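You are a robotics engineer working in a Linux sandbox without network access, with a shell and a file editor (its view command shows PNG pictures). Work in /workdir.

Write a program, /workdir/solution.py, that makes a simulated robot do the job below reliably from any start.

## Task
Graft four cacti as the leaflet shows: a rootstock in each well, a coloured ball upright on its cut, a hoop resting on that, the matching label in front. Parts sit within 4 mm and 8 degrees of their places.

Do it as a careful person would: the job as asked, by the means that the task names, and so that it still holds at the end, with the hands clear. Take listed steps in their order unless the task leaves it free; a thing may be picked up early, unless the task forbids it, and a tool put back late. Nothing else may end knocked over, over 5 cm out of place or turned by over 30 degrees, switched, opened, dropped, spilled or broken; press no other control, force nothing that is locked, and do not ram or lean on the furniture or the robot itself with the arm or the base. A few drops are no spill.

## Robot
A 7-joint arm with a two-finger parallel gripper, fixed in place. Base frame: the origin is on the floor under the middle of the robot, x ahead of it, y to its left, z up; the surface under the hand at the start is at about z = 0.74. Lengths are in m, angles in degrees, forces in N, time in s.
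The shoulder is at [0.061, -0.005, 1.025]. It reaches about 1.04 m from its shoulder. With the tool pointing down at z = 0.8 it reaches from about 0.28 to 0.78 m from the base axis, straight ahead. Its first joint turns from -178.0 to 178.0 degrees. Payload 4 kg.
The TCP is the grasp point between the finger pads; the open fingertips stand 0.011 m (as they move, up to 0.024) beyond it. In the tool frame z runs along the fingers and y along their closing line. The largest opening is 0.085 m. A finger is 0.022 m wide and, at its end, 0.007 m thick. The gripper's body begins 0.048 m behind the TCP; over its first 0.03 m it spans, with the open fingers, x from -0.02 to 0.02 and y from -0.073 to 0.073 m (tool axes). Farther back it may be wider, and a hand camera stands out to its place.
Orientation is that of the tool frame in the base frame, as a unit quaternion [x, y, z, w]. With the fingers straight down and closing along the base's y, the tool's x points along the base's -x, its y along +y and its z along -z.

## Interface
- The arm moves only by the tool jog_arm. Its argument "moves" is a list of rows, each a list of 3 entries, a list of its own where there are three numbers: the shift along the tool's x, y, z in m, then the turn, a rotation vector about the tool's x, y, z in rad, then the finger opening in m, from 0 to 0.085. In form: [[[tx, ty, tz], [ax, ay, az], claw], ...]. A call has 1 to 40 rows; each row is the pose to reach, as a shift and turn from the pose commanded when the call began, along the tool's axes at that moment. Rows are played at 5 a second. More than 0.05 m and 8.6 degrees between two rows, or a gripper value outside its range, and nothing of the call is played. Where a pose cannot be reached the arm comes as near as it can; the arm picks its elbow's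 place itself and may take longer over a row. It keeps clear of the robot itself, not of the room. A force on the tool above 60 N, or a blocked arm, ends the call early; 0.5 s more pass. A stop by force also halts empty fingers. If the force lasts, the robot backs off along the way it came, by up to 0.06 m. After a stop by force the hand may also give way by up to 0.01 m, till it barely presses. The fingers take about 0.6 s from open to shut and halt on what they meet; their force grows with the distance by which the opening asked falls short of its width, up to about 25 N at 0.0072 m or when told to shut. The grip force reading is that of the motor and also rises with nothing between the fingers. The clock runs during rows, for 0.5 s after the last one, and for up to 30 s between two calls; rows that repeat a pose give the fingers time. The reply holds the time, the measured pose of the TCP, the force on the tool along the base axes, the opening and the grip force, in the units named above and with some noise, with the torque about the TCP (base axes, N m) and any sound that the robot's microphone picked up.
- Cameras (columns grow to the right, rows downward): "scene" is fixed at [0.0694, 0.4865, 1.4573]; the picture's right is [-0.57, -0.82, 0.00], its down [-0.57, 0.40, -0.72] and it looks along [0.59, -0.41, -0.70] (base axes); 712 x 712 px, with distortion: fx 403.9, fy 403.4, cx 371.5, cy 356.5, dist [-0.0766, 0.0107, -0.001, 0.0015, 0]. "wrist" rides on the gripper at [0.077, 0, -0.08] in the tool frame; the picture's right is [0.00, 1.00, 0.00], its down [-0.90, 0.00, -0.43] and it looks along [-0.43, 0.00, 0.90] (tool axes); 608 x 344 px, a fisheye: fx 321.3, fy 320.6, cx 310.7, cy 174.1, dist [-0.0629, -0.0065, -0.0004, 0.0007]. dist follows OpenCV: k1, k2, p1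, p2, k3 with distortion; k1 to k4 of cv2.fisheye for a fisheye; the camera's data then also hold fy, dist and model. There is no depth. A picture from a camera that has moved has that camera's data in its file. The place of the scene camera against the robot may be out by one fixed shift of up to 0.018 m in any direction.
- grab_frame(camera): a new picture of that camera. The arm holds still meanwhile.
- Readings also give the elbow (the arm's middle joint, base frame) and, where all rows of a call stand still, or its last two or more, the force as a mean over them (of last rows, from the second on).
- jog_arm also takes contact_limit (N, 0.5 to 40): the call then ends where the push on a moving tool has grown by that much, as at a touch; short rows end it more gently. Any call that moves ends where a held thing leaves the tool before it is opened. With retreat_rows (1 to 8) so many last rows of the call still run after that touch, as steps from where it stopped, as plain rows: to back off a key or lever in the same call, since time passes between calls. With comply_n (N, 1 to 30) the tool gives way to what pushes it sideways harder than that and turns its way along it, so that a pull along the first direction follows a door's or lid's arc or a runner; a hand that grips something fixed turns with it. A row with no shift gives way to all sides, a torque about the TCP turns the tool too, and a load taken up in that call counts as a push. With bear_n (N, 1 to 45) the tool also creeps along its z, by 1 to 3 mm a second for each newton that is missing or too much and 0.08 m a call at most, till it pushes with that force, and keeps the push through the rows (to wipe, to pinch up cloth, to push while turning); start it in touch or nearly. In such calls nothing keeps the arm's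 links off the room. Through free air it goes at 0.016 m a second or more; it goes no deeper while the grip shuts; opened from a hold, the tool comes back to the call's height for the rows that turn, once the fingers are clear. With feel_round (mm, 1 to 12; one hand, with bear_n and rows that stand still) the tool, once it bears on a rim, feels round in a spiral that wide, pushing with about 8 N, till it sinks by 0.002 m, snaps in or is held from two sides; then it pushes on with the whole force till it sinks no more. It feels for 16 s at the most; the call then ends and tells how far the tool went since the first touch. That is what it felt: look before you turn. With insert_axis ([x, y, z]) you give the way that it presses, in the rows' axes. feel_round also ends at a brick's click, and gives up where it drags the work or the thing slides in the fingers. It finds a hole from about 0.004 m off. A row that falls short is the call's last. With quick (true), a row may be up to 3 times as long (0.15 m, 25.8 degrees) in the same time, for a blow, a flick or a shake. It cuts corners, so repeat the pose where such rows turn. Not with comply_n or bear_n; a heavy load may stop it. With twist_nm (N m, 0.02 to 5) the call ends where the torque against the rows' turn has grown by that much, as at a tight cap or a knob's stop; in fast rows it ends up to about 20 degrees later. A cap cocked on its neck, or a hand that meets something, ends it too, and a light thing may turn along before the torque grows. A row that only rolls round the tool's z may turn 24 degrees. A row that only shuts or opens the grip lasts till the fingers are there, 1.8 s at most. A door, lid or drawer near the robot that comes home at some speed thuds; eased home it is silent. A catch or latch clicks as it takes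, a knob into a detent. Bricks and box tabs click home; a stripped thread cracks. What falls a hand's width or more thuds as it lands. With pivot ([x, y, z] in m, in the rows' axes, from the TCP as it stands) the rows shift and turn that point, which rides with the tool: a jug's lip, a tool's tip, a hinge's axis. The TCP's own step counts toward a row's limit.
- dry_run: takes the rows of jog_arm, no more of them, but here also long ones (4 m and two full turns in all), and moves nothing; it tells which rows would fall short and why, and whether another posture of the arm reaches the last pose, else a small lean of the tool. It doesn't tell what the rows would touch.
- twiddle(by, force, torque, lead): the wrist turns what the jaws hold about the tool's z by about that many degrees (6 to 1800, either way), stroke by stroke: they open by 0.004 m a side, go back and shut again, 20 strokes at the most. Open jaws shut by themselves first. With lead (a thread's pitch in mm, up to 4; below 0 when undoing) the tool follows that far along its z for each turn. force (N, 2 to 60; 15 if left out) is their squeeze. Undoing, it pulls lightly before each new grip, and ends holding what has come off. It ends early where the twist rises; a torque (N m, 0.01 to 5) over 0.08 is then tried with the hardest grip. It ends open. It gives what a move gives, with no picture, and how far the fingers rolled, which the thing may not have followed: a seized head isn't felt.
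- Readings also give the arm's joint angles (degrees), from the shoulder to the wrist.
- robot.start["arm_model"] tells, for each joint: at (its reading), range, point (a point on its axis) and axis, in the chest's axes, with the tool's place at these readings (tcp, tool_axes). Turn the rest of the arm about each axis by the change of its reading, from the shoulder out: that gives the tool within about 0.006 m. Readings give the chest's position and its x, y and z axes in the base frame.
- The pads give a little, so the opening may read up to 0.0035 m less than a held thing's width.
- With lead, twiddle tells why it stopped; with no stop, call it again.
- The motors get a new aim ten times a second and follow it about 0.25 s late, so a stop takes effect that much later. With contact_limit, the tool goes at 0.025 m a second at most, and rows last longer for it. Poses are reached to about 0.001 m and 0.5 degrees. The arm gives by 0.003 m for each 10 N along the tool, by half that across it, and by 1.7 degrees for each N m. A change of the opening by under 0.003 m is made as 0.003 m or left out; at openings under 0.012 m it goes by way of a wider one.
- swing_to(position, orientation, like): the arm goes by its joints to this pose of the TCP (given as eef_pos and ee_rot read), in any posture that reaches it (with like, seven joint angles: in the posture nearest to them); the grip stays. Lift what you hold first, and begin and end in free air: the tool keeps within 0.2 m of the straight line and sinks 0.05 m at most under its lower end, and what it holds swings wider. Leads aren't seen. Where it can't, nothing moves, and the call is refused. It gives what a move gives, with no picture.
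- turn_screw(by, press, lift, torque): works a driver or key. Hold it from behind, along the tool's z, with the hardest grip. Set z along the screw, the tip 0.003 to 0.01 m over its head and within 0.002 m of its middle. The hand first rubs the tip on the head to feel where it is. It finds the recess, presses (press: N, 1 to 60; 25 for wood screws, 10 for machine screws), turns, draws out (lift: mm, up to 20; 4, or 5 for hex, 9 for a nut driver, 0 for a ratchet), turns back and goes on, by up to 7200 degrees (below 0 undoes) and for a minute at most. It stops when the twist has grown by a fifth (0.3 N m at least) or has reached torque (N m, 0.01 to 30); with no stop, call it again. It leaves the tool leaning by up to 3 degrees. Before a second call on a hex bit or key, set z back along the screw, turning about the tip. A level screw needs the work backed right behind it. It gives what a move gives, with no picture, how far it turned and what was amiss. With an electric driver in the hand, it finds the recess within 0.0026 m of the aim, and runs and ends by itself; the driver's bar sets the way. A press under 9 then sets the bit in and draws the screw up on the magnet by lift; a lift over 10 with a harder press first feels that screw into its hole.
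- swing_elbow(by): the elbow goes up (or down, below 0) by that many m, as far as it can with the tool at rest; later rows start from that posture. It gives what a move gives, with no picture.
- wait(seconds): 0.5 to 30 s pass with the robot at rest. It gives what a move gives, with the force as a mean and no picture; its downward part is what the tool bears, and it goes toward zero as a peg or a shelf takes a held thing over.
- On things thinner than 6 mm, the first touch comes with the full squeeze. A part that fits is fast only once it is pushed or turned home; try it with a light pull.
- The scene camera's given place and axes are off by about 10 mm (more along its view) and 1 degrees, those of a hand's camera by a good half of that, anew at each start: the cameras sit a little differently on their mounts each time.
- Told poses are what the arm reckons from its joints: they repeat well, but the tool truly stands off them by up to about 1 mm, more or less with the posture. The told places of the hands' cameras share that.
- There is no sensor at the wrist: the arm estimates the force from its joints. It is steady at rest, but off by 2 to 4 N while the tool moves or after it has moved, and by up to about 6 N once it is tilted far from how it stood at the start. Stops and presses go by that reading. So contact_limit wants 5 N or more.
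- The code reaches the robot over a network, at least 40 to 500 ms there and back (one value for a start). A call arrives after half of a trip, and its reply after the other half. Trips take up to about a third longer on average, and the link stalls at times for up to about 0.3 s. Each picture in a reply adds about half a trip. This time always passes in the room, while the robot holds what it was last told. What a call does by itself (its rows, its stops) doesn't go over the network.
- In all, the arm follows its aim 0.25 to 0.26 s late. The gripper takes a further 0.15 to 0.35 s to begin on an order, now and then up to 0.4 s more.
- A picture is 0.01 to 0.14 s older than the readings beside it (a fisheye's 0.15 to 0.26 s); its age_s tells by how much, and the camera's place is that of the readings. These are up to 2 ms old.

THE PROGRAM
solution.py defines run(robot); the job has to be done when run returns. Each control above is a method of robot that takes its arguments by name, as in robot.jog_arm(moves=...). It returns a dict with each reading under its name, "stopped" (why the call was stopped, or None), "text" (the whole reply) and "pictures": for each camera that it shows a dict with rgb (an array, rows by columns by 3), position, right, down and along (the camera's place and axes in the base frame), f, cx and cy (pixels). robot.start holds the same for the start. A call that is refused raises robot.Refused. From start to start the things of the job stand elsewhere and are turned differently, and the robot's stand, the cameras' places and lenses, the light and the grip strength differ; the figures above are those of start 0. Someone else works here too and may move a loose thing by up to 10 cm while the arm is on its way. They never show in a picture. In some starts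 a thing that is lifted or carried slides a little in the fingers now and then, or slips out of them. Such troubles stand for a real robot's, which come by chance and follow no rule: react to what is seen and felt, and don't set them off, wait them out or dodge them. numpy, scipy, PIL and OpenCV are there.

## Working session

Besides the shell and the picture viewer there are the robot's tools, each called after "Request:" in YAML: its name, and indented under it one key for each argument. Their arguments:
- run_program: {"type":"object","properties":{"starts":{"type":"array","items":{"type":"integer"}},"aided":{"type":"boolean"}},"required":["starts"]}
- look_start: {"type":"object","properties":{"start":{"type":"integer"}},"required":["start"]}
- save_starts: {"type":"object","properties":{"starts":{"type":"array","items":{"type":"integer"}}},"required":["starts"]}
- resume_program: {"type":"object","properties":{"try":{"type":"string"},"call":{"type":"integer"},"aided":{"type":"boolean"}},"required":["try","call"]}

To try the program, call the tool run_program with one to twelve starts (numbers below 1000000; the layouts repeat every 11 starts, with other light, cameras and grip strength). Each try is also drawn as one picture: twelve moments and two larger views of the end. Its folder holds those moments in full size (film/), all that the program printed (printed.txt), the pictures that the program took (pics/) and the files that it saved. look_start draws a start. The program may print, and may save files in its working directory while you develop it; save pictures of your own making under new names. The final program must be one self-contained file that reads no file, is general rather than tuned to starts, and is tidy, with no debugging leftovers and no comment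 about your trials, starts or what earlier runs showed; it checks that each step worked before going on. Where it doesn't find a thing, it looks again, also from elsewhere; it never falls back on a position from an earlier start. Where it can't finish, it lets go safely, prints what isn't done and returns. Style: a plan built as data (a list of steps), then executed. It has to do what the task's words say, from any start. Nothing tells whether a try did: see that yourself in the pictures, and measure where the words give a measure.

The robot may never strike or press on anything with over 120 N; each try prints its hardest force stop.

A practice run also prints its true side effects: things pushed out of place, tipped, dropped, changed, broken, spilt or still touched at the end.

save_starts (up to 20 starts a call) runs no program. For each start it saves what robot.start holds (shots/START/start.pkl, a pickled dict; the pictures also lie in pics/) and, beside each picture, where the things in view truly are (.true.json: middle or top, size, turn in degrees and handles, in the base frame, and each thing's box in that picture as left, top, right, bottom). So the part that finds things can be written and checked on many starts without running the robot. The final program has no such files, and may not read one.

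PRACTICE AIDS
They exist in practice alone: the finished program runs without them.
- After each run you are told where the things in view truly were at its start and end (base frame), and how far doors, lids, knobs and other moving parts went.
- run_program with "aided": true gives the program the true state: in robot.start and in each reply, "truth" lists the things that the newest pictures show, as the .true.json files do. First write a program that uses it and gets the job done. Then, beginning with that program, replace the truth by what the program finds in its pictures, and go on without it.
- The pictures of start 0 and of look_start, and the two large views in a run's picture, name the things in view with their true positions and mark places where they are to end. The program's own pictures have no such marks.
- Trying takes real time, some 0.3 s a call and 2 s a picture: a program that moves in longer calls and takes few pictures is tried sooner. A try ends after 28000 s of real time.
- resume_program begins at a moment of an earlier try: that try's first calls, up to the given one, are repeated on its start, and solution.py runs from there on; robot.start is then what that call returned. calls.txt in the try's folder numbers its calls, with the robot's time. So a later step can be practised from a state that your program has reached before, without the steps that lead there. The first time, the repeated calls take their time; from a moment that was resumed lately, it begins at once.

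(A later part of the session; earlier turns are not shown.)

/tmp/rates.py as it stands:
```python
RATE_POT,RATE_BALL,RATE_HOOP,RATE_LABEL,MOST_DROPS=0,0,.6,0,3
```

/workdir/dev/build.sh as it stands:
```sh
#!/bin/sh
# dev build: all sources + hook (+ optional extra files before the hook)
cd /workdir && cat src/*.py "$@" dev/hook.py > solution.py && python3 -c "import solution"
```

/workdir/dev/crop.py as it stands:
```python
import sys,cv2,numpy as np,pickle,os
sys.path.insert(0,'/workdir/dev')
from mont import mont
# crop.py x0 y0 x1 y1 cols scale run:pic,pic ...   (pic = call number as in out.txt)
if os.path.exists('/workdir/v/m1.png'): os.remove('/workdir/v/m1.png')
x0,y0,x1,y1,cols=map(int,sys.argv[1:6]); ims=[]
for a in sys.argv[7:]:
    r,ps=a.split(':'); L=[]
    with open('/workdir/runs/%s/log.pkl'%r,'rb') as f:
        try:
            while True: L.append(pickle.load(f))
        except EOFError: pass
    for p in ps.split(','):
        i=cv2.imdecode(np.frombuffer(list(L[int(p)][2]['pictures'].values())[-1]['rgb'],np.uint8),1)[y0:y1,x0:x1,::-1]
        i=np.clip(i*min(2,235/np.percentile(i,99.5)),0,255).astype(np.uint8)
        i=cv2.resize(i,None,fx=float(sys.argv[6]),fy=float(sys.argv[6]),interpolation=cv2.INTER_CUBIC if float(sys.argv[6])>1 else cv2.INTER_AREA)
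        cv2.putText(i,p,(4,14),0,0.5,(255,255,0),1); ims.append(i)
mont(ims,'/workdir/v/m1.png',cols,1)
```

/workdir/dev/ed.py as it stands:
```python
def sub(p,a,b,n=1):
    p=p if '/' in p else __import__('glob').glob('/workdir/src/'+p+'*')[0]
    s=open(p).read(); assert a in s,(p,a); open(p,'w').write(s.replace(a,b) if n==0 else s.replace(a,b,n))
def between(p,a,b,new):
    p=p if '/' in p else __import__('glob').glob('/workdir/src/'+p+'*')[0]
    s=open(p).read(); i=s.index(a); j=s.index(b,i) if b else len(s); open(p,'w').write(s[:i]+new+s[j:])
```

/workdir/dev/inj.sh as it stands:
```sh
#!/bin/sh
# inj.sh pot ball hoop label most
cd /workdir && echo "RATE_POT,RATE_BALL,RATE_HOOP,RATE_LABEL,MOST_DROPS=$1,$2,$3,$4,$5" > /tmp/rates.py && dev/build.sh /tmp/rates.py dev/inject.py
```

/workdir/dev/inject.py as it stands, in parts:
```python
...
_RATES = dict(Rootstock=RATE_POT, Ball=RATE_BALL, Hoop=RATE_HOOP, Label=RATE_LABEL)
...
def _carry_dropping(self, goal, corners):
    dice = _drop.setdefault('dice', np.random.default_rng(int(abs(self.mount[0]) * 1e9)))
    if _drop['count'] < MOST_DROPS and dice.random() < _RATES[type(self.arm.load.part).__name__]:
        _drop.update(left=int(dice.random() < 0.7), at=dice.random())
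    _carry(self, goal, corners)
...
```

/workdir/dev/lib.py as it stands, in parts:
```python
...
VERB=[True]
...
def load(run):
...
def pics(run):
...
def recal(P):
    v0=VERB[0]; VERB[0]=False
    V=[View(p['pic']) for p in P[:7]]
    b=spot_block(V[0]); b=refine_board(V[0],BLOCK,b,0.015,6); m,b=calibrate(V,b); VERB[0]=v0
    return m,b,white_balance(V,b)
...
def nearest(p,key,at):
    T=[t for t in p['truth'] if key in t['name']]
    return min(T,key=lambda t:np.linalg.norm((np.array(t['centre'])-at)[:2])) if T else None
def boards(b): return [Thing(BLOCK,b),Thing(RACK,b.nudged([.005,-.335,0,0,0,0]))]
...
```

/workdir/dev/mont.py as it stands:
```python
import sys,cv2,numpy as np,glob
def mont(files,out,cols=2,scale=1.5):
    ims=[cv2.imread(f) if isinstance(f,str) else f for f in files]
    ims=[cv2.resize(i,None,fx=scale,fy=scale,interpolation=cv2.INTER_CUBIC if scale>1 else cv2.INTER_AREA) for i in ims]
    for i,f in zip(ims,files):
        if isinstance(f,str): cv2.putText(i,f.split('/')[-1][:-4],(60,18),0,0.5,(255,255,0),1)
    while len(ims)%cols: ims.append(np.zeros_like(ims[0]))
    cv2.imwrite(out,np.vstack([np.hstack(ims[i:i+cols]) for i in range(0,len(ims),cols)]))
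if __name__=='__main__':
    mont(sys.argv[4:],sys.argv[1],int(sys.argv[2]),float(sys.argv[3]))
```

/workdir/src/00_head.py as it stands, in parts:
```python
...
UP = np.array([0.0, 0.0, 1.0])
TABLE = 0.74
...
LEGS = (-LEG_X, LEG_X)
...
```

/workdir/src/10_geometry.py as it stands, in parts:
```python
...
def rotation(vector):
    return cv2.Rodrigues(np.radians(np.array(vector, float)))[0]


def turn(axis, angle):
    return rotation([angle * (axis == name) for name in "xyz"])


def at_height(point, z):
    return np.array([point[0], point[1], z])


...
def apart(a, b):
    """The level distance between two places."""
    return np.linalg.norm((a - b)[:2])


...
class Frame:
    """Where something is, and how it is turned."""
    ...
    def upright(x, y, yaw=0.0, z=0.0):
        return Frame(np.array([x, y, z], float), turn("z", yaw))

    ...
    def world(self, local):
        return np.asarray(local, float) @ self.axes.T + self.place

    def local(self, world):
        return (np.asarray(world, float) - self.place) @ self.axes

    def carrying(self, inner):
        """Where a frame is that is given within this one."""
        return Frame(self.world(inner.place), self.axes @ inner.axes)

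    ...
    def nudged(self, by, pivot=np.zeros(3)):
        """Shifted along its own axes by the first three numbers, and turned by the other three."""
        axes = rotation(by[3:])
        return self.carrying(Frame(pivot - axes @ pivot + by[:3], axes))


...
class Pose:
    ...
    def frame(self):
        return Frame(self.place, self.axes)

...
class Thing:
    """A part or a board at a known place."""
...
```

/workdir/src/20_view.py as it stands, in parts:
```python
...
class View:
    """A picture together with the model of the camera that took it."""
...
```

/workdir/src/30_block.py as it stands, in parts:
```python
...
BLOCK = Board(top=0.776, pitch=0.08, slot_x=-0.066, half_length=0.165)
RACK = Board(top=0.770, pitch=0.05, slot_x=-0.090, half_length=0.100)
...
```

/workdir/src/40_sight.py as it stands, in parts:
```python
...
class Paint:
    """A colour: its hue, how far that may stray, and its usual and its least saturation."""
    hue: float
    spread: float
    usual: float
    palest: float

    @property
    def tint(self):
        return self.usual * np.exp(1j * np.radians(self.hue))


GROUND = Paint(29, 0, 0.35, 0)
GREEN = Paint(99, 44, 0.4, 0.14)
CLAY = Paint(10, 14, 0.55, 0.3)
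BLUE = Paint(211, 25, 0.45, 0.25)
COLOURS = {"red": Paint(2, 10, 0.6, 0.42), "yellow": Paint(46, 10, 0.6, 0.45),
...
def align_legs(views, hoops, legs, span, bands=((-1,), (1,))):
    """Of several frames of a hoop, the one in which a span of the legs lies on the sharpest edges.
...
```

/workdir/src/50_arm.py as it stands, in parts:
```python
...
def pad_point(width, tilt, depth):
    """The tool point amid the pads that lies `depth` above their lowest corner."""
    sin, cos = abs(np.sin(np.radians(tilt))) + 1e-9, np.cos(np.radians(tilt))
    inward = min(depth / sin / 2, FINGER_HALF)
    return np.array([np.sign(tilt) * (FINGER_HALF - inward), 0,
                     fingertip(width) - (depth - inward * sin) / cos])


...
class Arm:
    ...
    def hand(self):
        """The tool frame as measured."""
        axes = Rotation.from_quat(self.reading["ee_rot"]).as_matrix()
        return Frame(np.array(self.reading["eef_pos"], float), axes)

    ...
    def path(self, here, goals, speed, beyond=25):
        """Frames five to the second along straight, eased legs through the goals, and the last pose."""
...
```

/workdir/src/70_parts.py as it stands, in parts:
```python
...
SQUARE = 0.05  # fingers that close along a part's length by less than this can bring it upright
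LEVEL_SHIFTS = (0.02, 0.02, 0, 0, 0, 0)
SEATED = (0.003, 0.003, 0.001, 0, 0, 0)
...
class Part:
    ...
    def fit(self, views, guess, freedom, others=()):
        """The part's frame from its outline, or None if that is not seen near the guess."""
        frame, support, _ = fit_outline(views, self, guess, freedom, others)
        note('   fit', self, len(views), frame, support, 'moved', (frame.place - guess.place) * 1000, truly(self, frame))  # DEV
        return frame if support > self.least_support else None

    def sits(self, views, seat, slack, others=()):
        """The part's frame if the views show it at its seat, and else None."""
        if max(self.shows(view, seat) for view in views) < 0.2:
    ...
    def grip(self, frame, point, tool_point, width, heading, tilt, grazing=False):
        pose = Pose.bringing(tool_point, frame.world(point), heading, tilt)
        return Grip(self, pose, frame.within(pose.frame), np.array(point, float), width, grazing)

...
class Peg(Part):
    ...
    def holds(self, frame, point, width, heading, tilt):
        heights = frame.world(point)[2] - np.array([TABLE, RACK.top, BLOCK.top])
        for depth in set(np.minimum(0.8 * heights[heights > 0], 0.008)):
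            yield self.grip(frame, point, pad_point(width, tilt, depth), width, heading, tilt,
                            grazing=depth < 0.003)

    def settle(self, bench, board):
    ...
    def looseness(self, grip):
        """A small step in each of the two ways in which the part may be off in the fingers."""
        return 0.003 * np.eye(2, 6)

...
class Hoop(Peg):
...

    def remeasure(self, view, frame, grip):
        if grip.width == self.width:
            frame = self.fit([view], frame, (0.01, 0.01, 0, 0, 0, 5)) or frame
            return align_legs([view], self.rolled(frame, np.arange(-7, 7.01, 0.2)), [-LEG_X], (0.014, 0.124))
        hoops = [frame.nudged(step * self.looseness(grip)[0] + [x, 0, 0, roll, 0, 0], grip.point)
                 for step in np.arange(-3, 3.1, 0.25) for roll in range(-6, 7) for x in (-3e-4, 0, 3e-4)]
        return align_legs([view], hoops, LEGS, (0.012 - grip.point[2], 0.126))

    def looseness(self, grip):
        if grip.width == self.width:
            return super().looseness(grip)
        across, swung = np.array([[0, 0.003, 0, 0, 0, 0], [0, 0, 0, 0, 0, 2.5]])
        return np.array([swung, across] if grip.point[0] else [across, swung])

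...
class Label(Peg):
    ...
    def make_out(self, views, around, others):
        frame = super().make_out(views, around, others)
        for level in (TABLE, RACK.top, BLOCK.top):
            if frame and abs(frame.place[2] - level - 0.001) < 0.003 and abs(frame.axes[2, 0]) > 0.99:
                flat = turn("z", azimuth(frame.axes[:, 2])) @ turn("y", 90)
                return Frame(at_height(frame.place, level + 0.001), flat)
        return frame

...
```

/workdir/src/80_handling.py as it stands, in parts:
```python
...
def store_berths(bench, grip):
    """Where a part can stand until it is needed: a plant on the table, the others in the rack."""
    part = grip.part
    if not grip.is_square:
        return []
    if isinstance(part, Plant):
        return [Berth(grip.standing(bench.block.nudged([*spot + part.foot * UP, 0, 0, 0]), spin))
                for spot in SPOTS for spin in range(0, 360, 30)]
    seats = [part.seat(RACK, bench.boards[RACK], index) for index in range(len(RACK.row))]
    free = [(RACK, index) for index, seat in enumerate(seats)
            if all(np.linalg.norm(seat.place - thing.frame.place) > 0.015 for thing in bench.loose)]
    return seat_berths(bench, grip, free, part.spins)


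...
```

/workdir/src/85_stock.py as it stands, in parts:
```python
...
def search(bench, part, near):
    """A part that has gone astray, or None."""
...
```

```bash
cd /workdir && export OMP_NUM_THREADS=1 && python3 - <<'E'
exec(open('dev/ed.py').read())
sub('70','''        heights = frame.world(point)[2] - np.array([TABLE, RACK.top, BLOCK.top])
        for depth in set(np.minimum(0.8 * heights[heights > 0], 0.008)):
            yield self.grip(frame, point, pad_point(width, tilt, depth), width, heading, tilt,
                            grazing=depth < 0.003)
''','''        heights = frame.world(point)[2] - np.array(LEVELS)
        for depth in set(np.minimum(0.8 * heights[heights > 0], 0.011)):
            yield self.grip(frame, point, pad_point(width, tilt, depth), width, heading, tilt,
                            grazing=depth < 0.003)

    def flattened(self, frame, face, height):
        """The frame, made level if the part lies on that face, that high above the table or a board."""
        normal = frame.axes @ face
        for level in LEVELS:
            if abs(frame.place[2] - level - height) < 0.003 and abs(normal[2]) > 0.99:
                levelling = rotation(np.degrees(np.cross(normal, UP)) * np.sign(normal[2]))
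                return Frame(at_height(frame.place, level + height), levelling @ frame.axes)
        return frame
''')
sub('70','''LEVEL_SHIFTS =''','''LEVELS = (TABLE, RACK.top, BLOCK.top)
LEVEL_SHIFTS =''')
between('70','''        for level in (TABLE, RACK.top, BLOCK.top):
            if frame and''','''    def remeasure(self, view, frame, grip):
        """The camera sees a held''','''        return frame and self.flattened(frame, [1, 0, 0], 0.001)

''')
sub('70','''        return frame if support > self.least_support else None

    def remeasure(self, view, frame, grip):
        if grip.width == self.width:''','''        return self.flattened(frame, [0, 1, 0], 0.011) if support > self.least_support else None

    def confirm(self, view, thing):
        """The open fingers only just span a fallen hoop's legs, so these are measured once more."""
        if thing.stands:
            return thing.frame
        hoops = [thing.frame.nudged([x, y, 0, 0, spin, 0], -0.06 * UP) for spin in range(-2, 3)
                 for x, y in product(np.linspace(-0.003, 0.003, 25), np.linspace(-0.004, 0.004, 9))]
        aside = thing.frame.local(align_legs([view], hoops, LEGS, (0.02, 0.10)).world(-0.06 * UP))[0]
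        return thing.frame.nudged([aside, 0, 0, 0, 0, 0])

    def remeasure(self, view, frame, grip):
        if grip.width == self.width:''')
sub('70','''        if grip.width == self.width:
            return super().looseness(grip)
        across, swung = np.array([[0, 0.003, 0, 0, 0, 0], [0, 0, 0, 0, 0, 2.5]])
        return np.array([swung, across] if grip.point[0] else [across, swung])
''','''        if grip.width == self.width:
            return super().looseness(grip)
        return np.array([[0, 0.003, 0, 0, 0, 0], [0, 0, 0, 0, 0, 2.5]])
''')
sub('70','''    @property
    def doubt(self):
        """The cost of a grip that is shallow, by one leg, or awkward to bring upright."""
        return (0.008 * self.grazing + 0.01 * (self.point[0] in LEGS)
                + 2e-6 * self.is_square * self.upright_tilt ** 2)
''','''    @property
    def by_one_leg(self):
        return self.point[0] in LEGS

    @property
    def doubt(self):
        """The cost of a grip that is shallow, loose, or awkward to bring upright."""
        return 0.008 * self.grazing + 0.01 * self.by_one_leg + 2e-6 * self.is_square * self.upright_tilt ** 2
''')
sub('80','''    if not grip.is_square:
        return []
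    if isinstance''','''    if grip.by_one_leg or not grip.is_square:
        return []
    if isinstance''')
E
cat > dev/tmp.py <<'E'
exec(open('/workdir/dev/lib.py').read()); VERB[0]=False
import re
def job(run):
    cv2.setNumThreads(1); txt=open('/workdir/runs/%s/out.txt'%run).read(); out=[]
    M=[m for m in re.findall(r'relocate hoop F\((\S+) (\S+) (\S+) y(\S+) l(\S+)\) P\((\S+) (\S+) (\S+) h\S+ t(\S+)\) (\S+).*\n  \[pic (\d+)',txt) if 80<float(m[4])<115]
    if not M: return out
    L,P=pics(run); m,b,bal=recal(P)
    for x in M:
        x=list(map(float,x)); p=[p for p in P if p['i']==int(x[10])][0]; v=View(p['pic'],m,bal,boards(b))
        f=min((Frame(np.array(x[:3]),turn('z',x[3])@turn('x',s*x[4])) for s in (1,-1)),key=lambda f:apart(f.world([0,0,-.06]),np.array(x[5:8])))
        f=Hoop().flattened(f,[0,1,0],.011)
        g=Hoop().confirm(v,Thing(Hoop(),f)); t=nearest(p,'hoop',f.world([0,0,-.06]))
        if t: out.append('%s@%d w%.0f t%.0f lean %.0f  before %s after %.1f'%(run,x[10],x[9]*1000,x[8],x[4],(f.local(t['centre'])*1000).round(1),g.local(t['centre'])[0]*1000))
    return out
import multiprocessing as mp
runs=sorted(os.path.basename(d) for a in sys.argv[1:] for d in glob.glob('/workdir/runs/'+a+'_*'))
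with mp.Pool(2) as pool: print(*sum(pool.map(job,runs,1),[]),sep='\n')
E
time python3 dev/tmp.py 019 020 021
```

```text
019_start9@564 w4 t-40 lean 87  before [ -0.5  -0.  -63. ] after -0.7
020_start101@351 w4 t-20 lean 84  before [ -0.1   0.7 -63.6] after -0.9
020_start101@397 w4 t-45 lean 88  before [  1.1  -0.  -63.2] after 1.6
020_start103@297 w80 t-15 lean 111  before [  1.3  -0.2 -63.1] after 1.0
020_start103@373 w4 t-45 lean 90  before [ -0.4  -0.  -63.1] after 0.4
020_start103@408 w4 t10 lean 100  before [  4.4   0.1 -62.1] after 4.9
020_start103@448 w4 t-40 lean 87  before [  0.4  -0.  -63.1] after 0.4
020_start103@483 w4 t45 lean 94  before [ -0.8  -0.  -62.9] after 0.2
020_start103@645 w4 t20 lean 83  before [  0.4  -8.  -62.6] after -0.8
020_start104@351 w80 t-20 lean 86  before [  0.6  -0.  -62.5] after -1.1
021_start101@243 w4 t-40 lean 90  before [ -0.3   0.  -63. ] after -0.8
021_start101@276 w4 t-40 lean 90  before [  0.7   0.  -63.3] after 0.4
021_start103@236 w4 t-45 lean 90  before [ -0.6   0.  -62.6] after 0.7
021_start103@273 w4 t-40 lean 90  before [ -0.4  -0.  -62.5] after 0.9
021_start103@359 w80 t35 lean 93  before [ -1.1  -0.  -63. ] after 1.9
021_start103@393 w4 t30 lean 94  before [ -1.3  -0.  -62.8] after 1.0
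021_start103@426 w4 t30 lean 93  before [ -1.2  -0.  -63. ] after 0.5
021_start103@460 w4 t30 lean 94  before [ -1.3  -0.  -63. ] after 1.5
021_start103@495 w80 t35 lean 94  before [  1.6   0.  -62.9] after -1.4
021_start103@523 w4 t30 lean 94  before [ -0.7  -0.  -62.6] after 1.6
021_start104@234 w80 t15 lean 105  before [  0.2  -0.3 -62.9] after -0.6
021_start104@265 w80 t15 lean 109  before [ -0.1   0.1 -63.1] after -0.9
021_start104@301 w4 t-45 lean 88  before [ -0.8  -0.  -62. ] after 1.0
021_start104@332 w4 t45 lean 88  before [  1.3   0.  -62.5] after 0.0
021_start104@471 w4 t-5 lean 91  before [ -0.3  -0.  -63.1] after -0.3
021_start104@510 w4 t-45 lean 89  before [  0.4   0.  -62.4] after -0.6
real	0m10.069s
user	0m17.344s
sys	0m0.596s
```

```bash
cd /workdir && python3 - <<'E'
exec(open('dev/ed.py').read())
sub('70','np.linspace(-0.003, 0.003, 25), np.linspace(-0.004, 0.004, 9)','np.linspace(-0.004, 0.004, 33), np.linspace(-0.003, 0.003, 7)')
sub('/workdir/dev/inject.py',"dice.random() < _RATES[type(self.arm.load.part).__name__]:","dice.random() < _RATES[type(self.arm.load.part).__name__] * (1 if self.arm.hand.carrying(self.arm.load.held).lean < 10 else 0.2):")
E
dev/inj.sh 0 0 .7 0 3
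```

```text
(no output)
```

Request:
run_program:
  starts: [103,106,107,108]
  aided: true

```text
start 103: the program ran to its end; ended at 2678 s after 1289 calls; force stops 0; side effects: none; picture: runs/022_start103/film.png
truly, at the start (base frame, m): potted rootstock middle [0.602, 0.267, 0.785], turned -17.0 degrees; red cactus ball middle [0.488, 0.351, 0.753], turned -81.0 degrees; grafting hoop middle [0.645, -0.247, 0.812], turned 7.0 degrees; red plant label middle [0.562, -0.306, 0.782], turned -83.0 degrees; potted rootstock middle [0.559, 0.405, 0.785], turned -79.0 degrees; yellow cactus ball middle [0.497, 0.241, 0.753], turned -69.0 degrees; grafting hoop middle [0.652, -0.296, 0.812], turned 7.0 degrees; yellow plant label middle [0.575, -0.405, 0.782], turned -83.0 degrees; potted rootstock middle [0.706, 0.209, 0.785], turned -94.0 degrees; pink cactus ball middle [0.424, 0.46, 0.753], turned -10.0 degrees; grafting hoop middle [0.658, -0.346, 0.812], turned 7.0 degrees; pink plant label middle [0.556, -0.256, 0.782], turned -83.0 degrees; potted rootstock middle [0.684, 0.314, 0.785], turned -99.0 degrees; orange cactus ball middle [0.406, 0.204, 0.753], turned -101.0 degrees; grafting hoop middle [0.664, -0.396, 0.812], turned 7.0 degrees; orange plant label middle [0.569, -0.356, 0.782], turned -83.0 degrees
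truly, at the end (base frame, m): potted rootstock middle [0.612, -0.025, 0.795], turned -36.0 degrees; red cactus ball middle [0.592, 0.131, 0.853], turned -104.0 degrees; grafting hoop middle [0.603, 0.052, 0.818], turned -173.0 degrees; red plant label middle [0.527, 0.123, 0.788], turned -83.0 degrees; potted rootstock middle [0.592, 0.132, 0.795], turned -102.0 degrees; grafting hoop middle [0.592, 0.131, 0.818], turned 7.0 degrees; yellow plant label middle [0.537, 0.044, 0.788], turned -82.0 degrees; potted rootstock middle [0.622, -0.108, 0.795], turned -92.0 degrees; grafting hoop middle [0.612, -0.028, 0.818], turned 7.0 degrees; pink plant label middle [0.547, -0.036, 0.788], turned -83.0 degrees; potted rootstock middle [0.602, 0.053, 0.795], turned -121.0 degrees; orange cactus ball middle [0.444, -0.21, 0.753], turned 112.0 degrees; grafting hoop middle [0.664, -0.396, 0.812], turned 7.0 degrees; orange plant label middle [0.569, -0.356, 0.782], turned -83.0 degrees
Trouble with the hoop at well 1: it slipped out of the fingers.
Trouble with the hoop at well 1: it slipped out of the fingers.
Trouble with the hoop at well 2: it slipped out of the fingers.
Trouble with the hoop at well 2: it slipped out of the fingers.
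Trouble with the hoop at well 2: it slipped out of the fingers.
Trouble with the hoop at well 3: the fingers did not close on it.
Trouble with the hoop at well 3: it does not find its holes.
Trouble with the hoop at well 3: a pose is out of reach.
While letting go: a pose is out of reach.
Trouble with the orange ball at well 4: it does not find its holes.
While putting a part away: it does not find its holes.
Trouble with the hoop at well 2: it slipped out of the fingers.
Not done: the orange ball at well 4, the hoop at well 4, the orange label at well 4.

start 106: the program ran to its end; ended at 2043 s after 920 calls; force stops 0; side effects: none; picture: runs/022_start106/film.png
truly, at the start (base frame, m): potted rootstock middle [0.624, 0.231, 0.785], turned -112.0 degrees; red cactus ball middle [0.514, 0.338, 0.753], turned -78.0 degrees; grafting hoop middle [0.654, -0.265, 0.812], turned 4.0 degrees; red plant label middle [0.568, -0.32, 0.782], turned -86.0 degrees; potted rootstock middle [0.627, 0.379, 0.785], turned -38.0 degrees; yellow cactus ball middle [0.429, 0.139, 0.753], turned -104.0 degrees; grafting hoop middle [0.658, -0.315, 0.812], turned 4.0 degrees; yellow plant label middle [0.575, -0.42, 0.782], turned -86.0 degrees; potted rootstock middle [0.751, 0.274, 0.785], turned -69.0 degrees; pink cactus ball middle [0.467, 0.445, 0.753], turned -123.0 degrees; grafting hoop middle [0.661, -0.365, 0.812], turned 4.0 degrees; pink plant label middle [0.564, -0.27, 0.782], turned -86.0 degrees; potted rootstock middle [0.754, 0.378, 0.785], turned -106.0 degrees; orange cactus ball middle [0.423, 0.24, 0.753], turned -123.0 degrees; grafting hoop middle [0.665, -0.415, 0.812], turned 4.0 degrees; orange plant label middle [0.571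, -0.37, 0.782], turned -86.0 degrees
truly, at the end (base frame, m): potted rootstock middle [0.638, -0.123, 0.795], turned -138.0 degrees; red cactus ball middle [0.621, 0.115, 0.853], turned -104.0 degrees; grafting hoop middle [0.638, -0.125, 0.818], turned 4.0 degrees; red plant label middle [0.554, 0.11, 0.788], turned -86.0 degrees; potted rootstock middle [0.625, 0.036, 0.795], turned -64.0 degrees; yellow cactus ball middle [0.627, 0.035, 0.853], turned -115.0 degrees; grafting hoop middle [0.626, 0.035, 0.818], turned 5.0 degrees; yellow plant label middle [0.562, 0.031, 0.788], turned -86.0 degrees; potted rootstock middle [0.633, -0.044, 0.795], turned -50.0 degrees; pink cactus ball middle [0.632, -0.045, 0.853], turned -179.0 degrees; grafting hoop middle [0.62, 0.115, 0.818], turned 4.0 degrees; pink plant label middle [0.567, -0.049, 0.788], turned 94.0 degrees; potted rootstock middle [0.621, 0.115, 0.795], turned 64.0 degrees; orange cactus ball middle [0.638, -0.125, 0.853], turned -164.0 degrees; grafting hoop middle [0.632, -0.045, 0.818], turned 4.0 degrees; orange plant label middle [0.572, -0.129, 0.788], turned -86.0 degrees
Trouble with the hoop at well 1: it slipped out of the fingers.
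Trouble with the hoop at well 1: it slipped out of the fingers.
Trouble with the hoop at well 1: it slipped out of the fingers.
Trouble with the hoop at well 3: it does not find its holes.
While putting a part away: it does not find its holes.
Trouble with the hoop at well 3: the fingers did not close on it.
Trouble with the hoop at well 3: the fingers did not close on it.
Trouble with the hoop at well 4: it slipped out of the fingers.
All four cacti are grafted.

start 107: the program ran to its end; ended at 2135 s after 898 calls; force stops 0; side effects: none; picture: runs/022_start107/film.png
truly, at the start (base frame, m): potted rootstock middle [0.621, 0.067, 0.785], turned -118.0 degrees; red cactus ball middle [0.484, 0.23, 0.753], turned -127.0 degrees; grafting hoop middle [0.533, -0.427, 0.812], turned -9.0 degrees; red plant label middle [0.436, -0.46, 0.782], turned -99.0 degrees; potted rootstock middle [0.651, 0.166, 0.785], turned -90.0 degrees; yellow cactus ball middle [0.444, 0.077, 0.753], turned 107.0 degrees; grafting hoop middle [0.525, -0.476, 0.812], turned -9.0 degrees; yellow plant label middle [0.421, -0.559, 0.782], turned -99.0 degrees; potted rootstock middle [0.703, -0.007, 0.785], turned -95.0 degrees; pink cactus ball middle [0.579, 0.256, 0.753], turned -122.0 degrees; grafting hoop middle [0.517, -0.526, 0.812], turned -9.0 degrees; pink plant label middle [0.444, -0.411, 0.782], turned -99.0 degrees; potted rootstock middle [0.741, 0.176, 0.785], turned 143.0 degrees; orange cactus ball middle [0.543, 0.1, 0.753], turned -96.0 degrees; grafting hoop middle [0.509, -0.575, 0.812], turned -9.0 degrees; orange plant label middle [0.428, -0.51, 0.782], turned -99.0 degrees
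truly, at the end (base frame, m): potted rootstock middle [0.55, -0.287, 0.795], turned -156.0 degrees; red cactus ball middle [0.588, -0.049, 0.853], turned -166.0 degrees; grafting hoop middle [0.563, -0.208, 0.818], turned -9.0 degrees; red plant label middle [0.523, -0.039, 0.788], turned -99.0 degrees; potted rootstock middle [0.576, -0.127, 0.795], turned -128.0 degrees; yellow cactus ball middle [0.575, -0.129, 0.853], turned 83.0 degrees; grafting hoop middle [0.588, -0.049, 0.818], turned -9.0 degrees; yellow plant label middle [0.51, -0.117, 0.788], turned -99.0 degrees; potted rootstock middle [0.564, -0.206, 0.795], turned -85.0 degrees; pink cactus ball middle [0.562, -0.207, 0.853], turned -176.0 degrees; grafting hoop middle [0.551, -0.286, 0.818], turned -9.0 degrees; pink plant label middle [0.499, -0.197, 0.788], turned -99.0 degrees; potted rootstock middle [0.589, -0.049, 0.795], turned 134.0 degrees; orange cactus ball middle [0.55, -0.286, 0.853], turned -144.0 degrees; grafting hoop middle [0.576, -0.129, 0.818], turned -9.0 degrees; orange plant label middle [0.485, -0.276, 0.788], turned -99.0 degrees
Trouble with the rootstock at well 4: it is no longer there.
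Trouble with the hoop at well 1: it slipped out of the fingers.
Trouble with the hoop at well 2: it slipped out of the fingers.
Trouble with the hoop at well 3: it slipped out of the fingers.
All four cacti are grafted.

start 108: the program ran to its end; ended at 2478 s after 1147 calls; force stops 0; side effects: none; picture: runs/022_start108/film.png
truly, at the start (base frame, m): potted rootstock middle [0.765, 0.01, 0.785], turned -131.0 degrees; red cactus ball middle [0.626, 0.108, 0.753], turned -100.0 degrees; grafting hoop middle [0.542, -0.381, 0.812], turned -10.0 degrees; red plant label middle [0.445, -0.412, 0.782], turned -100.0 degrees; potted rootstock middle [0.646, 0.195, 0.785], turned -80.0 degrees; yellow cactus ball middle [0.549, 0.118, 0.753], turned 4.0 degrees; grafting hoop middle [0.533, -0.43, 0.812], turned -10.0 degrees; yellow plant label middle [0.427, -0.51, 0.782], turned -100.0 degrees; potted rootstock middle [0.725, 0.107, 0.785], turned 52.0 degrees; pink cactus ball middle [0.695, 0.331, 0.753], turned -103.0 degrees; grafting hoop middle [0.524, -0.479, 0.812], turned -10.0 degrees; pink plant label middle [0.454, -0.363, 0.782], turned -100.0 degrees; potted rootstock middle [0.854, 0.117, 0.785], turned 62.0 degrees; orange cactus ball middle [0.448, 0.108, 0.753], turned -133.0 degrees; grafting hoop middle [0.515, -0.528, 0.812], turned -10.0 degrees; orange plant label middle [0.436, -0.461, 0.782], turned -100.0 degrees
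truly, at the end (base frame, m): potted rootstock middle [0.565, -0.241, 0.795], turned -169.0 degrees; red cactus ball middle [0.606, -0.004, 0.853], turned -125.0 degrees; grafting hoop middle [0.606, -0.003, 0.818], turned 170.0 degrees; red plant label middle [0.54, 0.007, 0.788], turned -100.0 degrees; potted rootstock middle [0.577, -0.16, 0.795], turned -150.0 degrees; yellow cactus ball middle [0.592, -0.082, 0.853], turned -6.0 degrees; grafting hoop middle [0.578, -0.162, 0.818], turned 170.0 degrees; yellow plant label middle [0.527, -0.071, 0.788], turned -100.0 degrees; potted rootstock middle [0.592, -0.081, 0.795], turned 31.0 degrees; pink cactus ball middle [0.577, -0.161, 0.853], turned -159.0 degrees; grafting hoop middle [0.591, -0.083, 0.818], turned -10.0 degrees; pink plant label middle [0.512, -0.15, 0.788], turned -100.0 degrees; potted rootstock middle [0.606, -0.004, 0.795], turned 10.0 degrees; orange cactus ball middle [0.562, -0.237, 0.853], turned -170.0 degrees; grafting hoop middle [0.563, -0.24, 0.818], turned -10.0 degrees; orange plant label middle [0.498, -0.229, 0.788], turned -100.0 degrees
Trouble with the rootstock at well 3: it is no longer there.
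Trouble with the orange ball at well 4: it does not come to rest on its seat.
Trouble with the hoop at well 1: it slipped out of the fingers.
Trouble with the hoop at well 1: it slipped out of the fingers.
Trouble with the hoop at well 1: it slipped out of the fingers.
Trouble with the hoop at well 2: it slipped out of the fingers.
Trouble with the hoop at well 4: it does not find its holes.
While putting a part away: it does not find its holes.
Trouble with the yellow label at well 2: it slipped out of the fingers.
All four cacti are grafted.
```

```bash
cd /workdir && python3 dev/sum.py 022; python3 dev/judge.py 022
```

```text
022_start103 | h1@195 DROP | h1@225 ex:hoop l90/90 e1 | h1@260 ex:hoop l90/90 e1 | no way hoop  | h1@262 DROP | h2@275 no way hoop  | h2@277 LEFT | h2@289 no way hoop  | h2@291 DROP | h2@324 ex:hoop l1/0 e1 | h2@327 LEFT | h2@360 ex:hoop l90/90 e1 | h2@393 ex:hoop l98/0 e91 | h3@395 the fingers did not close on it | h3@425 ex:hoop l1/0 e0 | h3@436 miss26 | h3@443 miss26 | miss26 | miss26 | miss26 | miss26 | miss26 | miss26 | miss26 | miss26 | miss26 | miss26 | miss26 | miss26 | miss26 | ...
022_start106 | h1@201 DROP | h1@215 DROP | h1@242 ex:hoop l4/0 e5 | h1@245 DROP | h1@276 ex:hoop l90/90 e0 | h2@314 ex:hoop l90/90 e1 | no way hoop  | h3@346 miss28 | h3@353 miss26 | miss27 | miss26 | miss26 | miss24 | miss26 | miss26 | miss24 | miss26 | miss26 | miss26 | miss26 | miss24 | miss26 | miss27 | miss26 | miss26 | miss24 | miss25 | miss24 | miss24 | miss27 | ...
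022_start107 | r4@26 it is no longer there | r4@53 ex:rootstock l3/0 e2 | h1@226 DROP | h1@260 ex:hoop l90/90 e1 | h1@294 ex:hoop l90/90 e1 | no way hoop  | h2@326 miss25 | h2@333 miss26 | miss26 | h2@358 DROP | h2@388 ex:hoop l90/90 e1 | h2@424 ex:hoop l90/90 e0 | h3@433 miss26 | h3@440 miss25 | miss26 | h3@464 DROP | h3@495 ex:hoop l134/135 e2 | h3@529 ex:ball l50/51 e0 | b4@573 ex:ball l51/52 e1 | b4@619 ex:ball l2/0 e0 | b4@660 ex:hoop l90/90 e0 | b4@669 miss26 | b4@676 miss26 | miss26 | miss23 | miss26 | miss26 | miss26 | miss26 | 
022_start108 | r3@48 it is no longer there | r3@74 ex:rootstock l1/0 e1 | b4@218 it does not come to rest on its seat | b4@266 ex:ball l51/52 e1 | b4@320 ex:ball l1/0 e1 | h1@346 DROP | h1@382 ex:hoop l90/90 e0 | h1@385 LEFT | h1@421 ex:hoop l90/90 e2 | no way hoop  | h1@424 DROP | h1@465 ex:hoop l90/90 e1 | h2@467 DROP | h2@502 ex:hoop l90/90 e2 | h2@512 miss27 | h2@519 miss26 | miss25 | miss26 | miss26 | miss25 | miss26 | miss26 | h2@596 ex:hoop l90/90 e1 | h3@596 no way hoop  | h4@626 miss28 | h4@633 miss26 | miss26 | miss27 | miss27 | miss26 | ...
022_start103 | BAD | root 1.9mm 0° | actus 229.1mm 0° | hoop 78.8mm 0° | plant 241.9mm 0°
022_start106 | OK  | root 1.4mm 0° | actus 0.8mm 0° | hoop 0.7mm 0° | plant 1.8mm 2°
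022_start107 | OK  | root 1.3mm 0° | actus 1.4mm 0° | hoop 1.4mm 1° | plant 1.4mm 2°
022_start108 | OK  | root 2.5mm 0° | actus 2.9mm 0° | hoop 1.4mm 0° | plant 1.1mm 1°
```

```bash
cd /workdir && cat > dev/ins.py <<'E'
# compact list of peg insertions that missed or used unusual grips
import sys,re,glob
for d in sorted(sum([glob.glob('/workdir/runs/'+a+('' if 'start' in a else '_*')) for a in sys.argv[1:]],[])):
    print(d.split('/')[-1])
    for chunk in open(d+'/out.txt').read().split('  relocate ')[1:]:
        L=chunk.split('\n==')[0].split('\n')
        if 'store_b' not in L[0] and '!! missed' not in chunk: continue
        if not re.match(r'hoop|\w+ label',L[0]): continue
        o=[]; pic=''
        for l in L[1:]:
            if '[pic' in l: pic=l.strip()[5:-1]
            if l.startswith('  board'): o.append('\n      @'+pic+' '+re.sub(r' +',' ',l.strip()))
            elif 'missed' in l: o.append('m%.0f'%float(re.search(r'(\S+) *\]',l).group(1)))
            elif re.search('settle|met |TROUBLE|DROP|width',l): o.append(re.sub(r' +',' ',l.strip())[:38])
        print('  ',L[0],*o)
E
python3 dev/ins.py 022
```

```text
022_start103
   hoop F(0.4658 -0.1502 0.7510 y-20.2 l90.0) P(0.4438 -0.2099 0.7591 h249.8 t40.0) 0.08 store_berths P(0.6499 -0.2861 0.8104 h97.0 t-50.0) (1,) width 0.0813 33.8 [-1.1, 0.7, -0.3] TROUBLE it slipped out of the fingers
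   hoop F(0.5964 0.0108 0.9041 y-174.2 l97.8) P(0.5901 0.0741 0.9186 h95.7 t50.0) 0.08 store_berths P(0.6502 -0.2886 0.8090 h98.0 t-47.8) (1,) width 0.0664 0.1 [-1.0, 1.4, 2.3] TROUBLE the fingers did not close on i
   hoop F(0.4642 -0.1591 0.7510 y-24.3 l90.0) P(0.4441 -0.2034 0.7591 h65.7 t-45.0) 0.08 store_berths P(0.6502 -0.2860 0.8253 h277.3 t45.0) (1,) width 0.0808 33.7 [-2.3, 1.1, 1.7] 
      @436 board [0. 0. 0.] F(0.6511 -0.2974 0.9268 y-172.6 l4.0) TRUE-est [-0.1 6.6 0.1] yaw -169.0 tilt 1 m26 settle [-0.04 -0. -0.04] 
      @443 board [0. 0. 0.] F(0.6499 -0.2931 0.9256 y-172.6 l0.3) TRUE-est [-0.2 9.3 -0.6] yaw -169.0 tilt 1 m26 m26 m26 m26 m26 m26 m26 m26 m26 m26 m26 m26 m26 m26 m26 m26 m26 m26 m26 m26 m26 m26 m26 TROUBLE it does not find its holes
   hoop F(0.5966 0.0121 0.9062 y-172.7 l10.2) P(0.5978 0.0016 0.8618 h276.3 t-20.0) 0.08 store_berths P(0.6446 -0.2418 0.8284 h96.4 t-30.2) (0,) TROUBLE a pose is out of reach
   hoop F(0.4156 0.0519 0.7510 y-176.7 l90.0) P(0.4184 0.0034 0.7591 h273.3 t40.0) 0.08 store_berths P(0.6439 -0.2364 0.8254 h97.3 t-50.0) (0,) width 0.0808 33.9 [-4.6, 0.7, 0.6] 
      @856 board [-0.596 0.192 0. ] F(0.6448 -0.2374 0.9245 y7.3 l5.0) TRUE-est [-0.2 -2.3 -0.8] yaw 13.0 tilt 1 m27 settle [-0.257 0.001 0.216] 
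      @863 board [-0.387 0.124 0. ] F(0.6430 -0.2274 0.9240 y7.3 l10.0) TRUE-est [-0.4 -2. 0.1] yaw 13.0 tilt 1 m27 m28 m27 m27 m27 m28 m28 m26 m27 m28 m27 m27 m26 m28 m28 m28 m28 m26 m27 m26 m26 m28 m28 TROUBLE it does not find its holes 
      @935 board [-0.231 -0.22 0. ] F(0.6454 -0.2430 0.9259 y7.1 l1.0) TRUE-est [-0.2 -1.9 0.1] yaw 13.0 tilt 10 m26 settle [ 0.102 -0. -0.122] 
      @942 board [-0.256 -0.096 0. ] F(0.6443 -0.2414 0.9265 y7.2 l2.3) TRUE-est [-0.5 -2.1 -0.6] yaw 13.0 tilt 10 m26 m26 m26 m26 m26 m26 m26 m25 m25 m26 m25 m26 m25 m26 m26 m25 m25 m25 m25 m25 m25 m25 m24
   hoop F(0.4657 -0.1508 0.7510 y-20.2 l90.0) P(0.4490 -0.1965 0.7591 h249.8 t40.0) 0.08 store_berths P(0.6439 -0.2364 0.8254 h97.3 t-50.0) (0,) width 0.0813 33.6 [-0.1, -0.4, -0.5] 
      @1089 board [-0.762 -0.16 0. ] F(0.6453 -0.2463 0.9257 y-172.8 l0.3) TRUE-est [-0.5 -1. 0.3] yaw 4.0 tilt 2 m26 settle [-0.051 0. 0.042] 
      @1096 board [-0.695 0.17 0. ] F(0.6447 -0.2441 0.9259 y-172.6 l2.8) TRUE-est [-0.5 1.1 1. ] yaw 4.0 tilt 3 m25 m26 m26 m24 m26 met True [1.255 0.187 6.512]
   hoop F(0.6513 -0.2940 0.8740 y7.3 l0.0) P(0.6250 -0.2974 0.8809 h7.3 t10.0) 0.016 berths P(0.5755 0.0492 0.8869 h7.3 t10.0) (1,) width 0.016 34.1 [-1.3, 1.8, 1.0] 
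      @1174 board [-0.14 0.072 0. ] F(0.6009 0.0529 0.9322 y7.4 l0.2) TRUE-est [-2.1 -0.8 -3.2] yaw -173.0 tilt 3 m31 settle [0.834 0.006 4.733] width 0.016 33.4 [-1.2, 1.7, 0.2] 
      @1185 board [0.352 0.132 0. ] F(0.6016 0.0533 0.9321 y7.8 l0.6) TRUE-est [ 0.6 -0.8 -0.1] yaw -172.0 tilt 0 met False [-0.09 0.513 0.713]
022_start106
   hoop F(0.4372 0.0440 0.7510 y-177.7 l90.0) P(0.4392 -0.0047 0.7591 h92.3 t-45.0) 0.08 store_berths P(0.6566 -0.3057 0.8253 h-85.7 t45.0) (1,) width 0.0813 38.2 [-0.1, 0.2, 1.1] 
      @346 board [0. 0. 0.] F(0.6574 -0.3092 0.9258 y4.3 l6.0) TRUE-est [-0.1 0.7 -1.2] yaw 8.0 tilt 3 m28 settle [ 1.436 -0.001 1.435] 
      @353 board [0. 0. 0.] F(0.6559 -0.2997 0.9229 y4.4 l5.9) TRUE-est [-0.5 1.1 0.8] yaw 8.0 tilt 2 m26 m27 m26 m26 m24 m26 m26 m24 m26 m26 m26 m26 m24 m26 m27 m26 m26 m24 m25 m24 m24 m27 m26 TROUBLE it does not find its holes 
      @425 board [0. 0. 0.] F(0.6584 -0.3183 0.9258 y4.5 l6.0) TRUE-est [-0.1 -1.2 0.9] yaw 8.0 tilt 8 m23 settle [-0.922 -0.002 -1.13 ] 
      @432 board [-0.533 -0.27 0. ] F(0.6589 -0.3300 0.9261 y4.5 l8.8) TRUE-est [-1.1 -0.4 0.2] yaw 8.0 tilt 10 m24 m24 m25 m21 m27 m25 m21 m27 m28 m25 m27 m22 m28 m24 m26 m26 m26 m27 m25 m27 m28 m24 m25
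   hoop F(0.4776 -0.1586 0.7510 y-20.5 l90.0) P(0.4553 -0.2182 0.7591 h249.5 t40.0) 0.08 store_berths P(0.6566 -0.3057 0.8104 h94.3 t-50.0) (1,) width 0.0807 38.6 [0.4, 0.5, 3.3] 
      @638 board [-0.588 -0.324 0. ] F(0.6577 -0.3126 0.9260 y-175.6 l0.1) TRUE-est [ 0.4 -1.3 -1. ] yaw 1.0 tilt 1 m27 settle [-0.774 0.005 0.652] 
      @645 board [-0.743 -0.221 0. ] F(0.6561 -0.3119 0.9249 y-175.6 l0.8) TRUE-est [ 1. -2.2 0.1] yaw 1.0 tilt 1 m26 m26 m26 m26 m25 m26 m26 m22 m26 m26 m25 m26 m26 m26 m26 m26 m26 met False [ 0.332 -0.001 -0.224]
   pink label F(0.5473 0.2079 0.7598 y4.3 l73.4) P(0.5467 0.2169 0.7751 h94.1 t-35.0) 0.002 store_berths P(0.5637 -0.2581 0.8150 h273.5 t38.4) (0,) width 0.0024 32.6 [1.2, 1.0, 1.2] 
      @833 board [0. 0. 0.] F(0.5632 -0.2698 0.8457 y-175.7 l0.3) TRUE-est [-0.1 -0.1 0.3] yaw 94.0 tilt 1 met False [-0.566 0.264 4.212]
022_start107
   hoop F(0.3891 -0.2854 0.7510 y-38.4 l90.0) P(0.3495 -0.3354 0.7589 h51.6 t-50.0) 0.08 store_berths P(0.5266 -0.4662 0.8102 h261.2 t40.0) (1,) width 0.0808 25.1 [-2.6, 0.8, -4.6] 
      @326 board [0. 0. 0.] F(0.5246 -0.4784 0.9249 y171.3 l1.9) TRUE-est [1.1 1.3 0.1] yaw 168.0 tilt 0 m25 settle [ 0.053 -0. 0.063] 
      @333 board [0. 0. 0.] F(0.5242 -0.4814 0.9261 y171.4 l4.0) TRUE-est [ 0.4 2.1 -0.3] yaw 168.0 tilt 1 m26 m26 met False [-0.324 0.648 0.141]
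   hoop F(0.3907 -0.2862 0.7510 y-38.3 l90.0) P(0.3512 -0.3363 0.7589 h51.7 t-50.0) 0.08 store_berths P(0.5266 -0.4662 0.8102 h261.2 t40.0) (1,) width 0.0808 24.4 [-2.9, 2.3, -5.0] 
      @433 board [0. 0. 0.] F(0.5253 -0.4718 0.9254 y171.5 l1.2) TRUE-est [ 0.8 -0.9 -0.4] yaw -12.0 tilt 1 m26 settle [ 0.305 -0.005 0.364] 
      @440 board [0. 0. 0.] F(0.5254 -0.4746 0.9253 y171.4 l1.1) TRUE-est [ 1.1 1.5 -0.3] yaw -12.0 tilt 1 m25 m26 met False [-0.439 -0.029 0.553]
   hoop F(0.3892 -0.2851 0.7510 y141.8 l90.0) P(0.3498 -0.3351 0.7591 h51.8 t-45.0) 0.08 store_berths P(0.5266 -0.4659 0.8103 h-98.9 t45.0) (1,) width 0.0808 25.1 [-2.4, 1.0, -3.1] 
      @669 board [0. 0. 0.] F(0.5240 -0.4811 0.9259 y-9.2 l3.1) TRUE-est [0.5 2.7 0. ] yaw -13.0 tilt 0 m26 settle [-0.227 -0.001 -0.228] 
      @676 board [0. 0. 0.] F(0.5234 -0.4758 0.9261 y-9.1 l0.3) TRUE-est [ 0.3 0.8 -0.1] yaw -13.0 tilt 1 m26 m26 m23 m26 m26 m26 m26 met False [-0.489 1.039 0.104]
022_start108
   hoop F(0.4218 0.1583 0.7510 y22.5 l90.0) P(0.4404 0.1133 0.7591 h112.5 t-45.0) 0.08 store_berths P(0.5349 -0.4194 0.8253 h259.9 t45.0) (1,) width 0.0809 27.8 [-1.4, 0.9, 2.5] !! DROP hoop 1 F(0.4352 0.0610 0.9251  TROUBLE it slipped out of the fingers
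   hoop F(0.2678 -0.5079 0.7510 y114.0 l90.0) P(0.2233 -0.5277 0.7591 h24.0 t-45.0) 0.08 store_berths P(0.5349 -0.4192 0.8253 h-100.1 t45.0) (1,) width 0.0809 27.8 [1.3, 1.2, 0.7] 
      @512 board [0. 0. 0.] F(0.5333 -0.4280 0.9255 y-10.0 l1.1) TRUE-est [ 1.2 1.1 -0.5] yaw 166.0 tilt 1 m27 settle [1.3 0. 1.289] 
      @519 board [0. 0. 0.] F(0.5326 -0.4271 0.9236 y-10.4 l0.4) TRUE-est [1.1 1.8 0.4] yaw 166.0 tilt 1 m26 m25 m26 m26 m25 m26 m26 met False [-0.39 -0.14 -0.614]
   hoop F(0.4126 0.1680 0.7510 y18.3 l90.0) P(0.4280 0.1217 0.7591 h108.3 t-45.0) 0.08 store_berths P(0.5349 -0.4192 0.8253 h259.8 t45.0) (1,) width 0.0811 28.5 [-0.5, 1.0, 1.1] 
      @626 board [0. 0. 0.] F(0.5338 -0.4239 0.9254 y170.0 l4.1) TRUE-est [-0.1 1.3 -0.5] yaw 174.0 tilt 2 m28 settle [ 1.196 -0.004 1.193] 
      @633 board [0. 0. 0.] F(0.5362 -0.4141 0.9232 y169.9 l7.0) TRUE-est [-0.6 0.5 0.3] yaw 174.0 tilt 1 m26 m26 m27 m27 m26 m25 m26 m27 m27 m24 m26 m27 m27 m24 m24 m25 m26 m27 m27 m27 m27 m24 m26 TROUBLE it does not find its holes 
      @705 board [-0.961 -0.969 0. ] F(0.5332 -0.4323 0.9251 y170.2 l3.0) TRUE-est [-0.7 1.1 0.8] yaw 176.0 tilt 7 m24 settle [-0.185 0. -0.235] 
      @712 board [-0.694 -0.261 0. ] F(0.5321 -0.4356 0.9259 y170.0 l4.0) TRUE-est [-0.6 0.4 0.9] yaw 176.0 tilt 7 m24 m25 m24 m26 m25 m24 m24 m25 m25 m25 m24 m26 m25 m26 m24 m24 m25 m25 m25 m25 m25 m26 m24
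   hoop F(0.3960 -0.2299 0.7510 y147.0 l90.0) P(0.3695 -0.2707 0.7591 h57.0 t-45.0) 0.08 store_berths P(0.5349 -0.4192 0.8253 h-100.2 t45.0) (1,) width 0.0809 27.9 [1.6, 1.5, 2.2] 
      @885 board [0. 0. 0.] F(0.5340 -0.4304 0.9254 y-10.0 l1.1) TRUE-est [-0.1 2.2 -1.4] yaw 174.0 tilt 0 m27 settle [0.667 0.006 0.661] 
      @892 board [0. 0. 0.] F(0.5341 -0.4237 0.9252 y-9.8 l2.5) TRUE-est [-0.8 1.4 -0.2] yaw 174.0 tilt 0 m26 m27 m26 m26 m26 m26 m26 m26 m23 m27 m26 m26 m26 m27 m27 m26 m26 m26 met False [ 0.352 -0.753 -0.044]
```

```bash
cd /workdir && python3 dev/crop.py 0 0 608 344 2 1.3 022_start107:326 022_start106:638 022_start103:436,856
```

```text
(no output)
```

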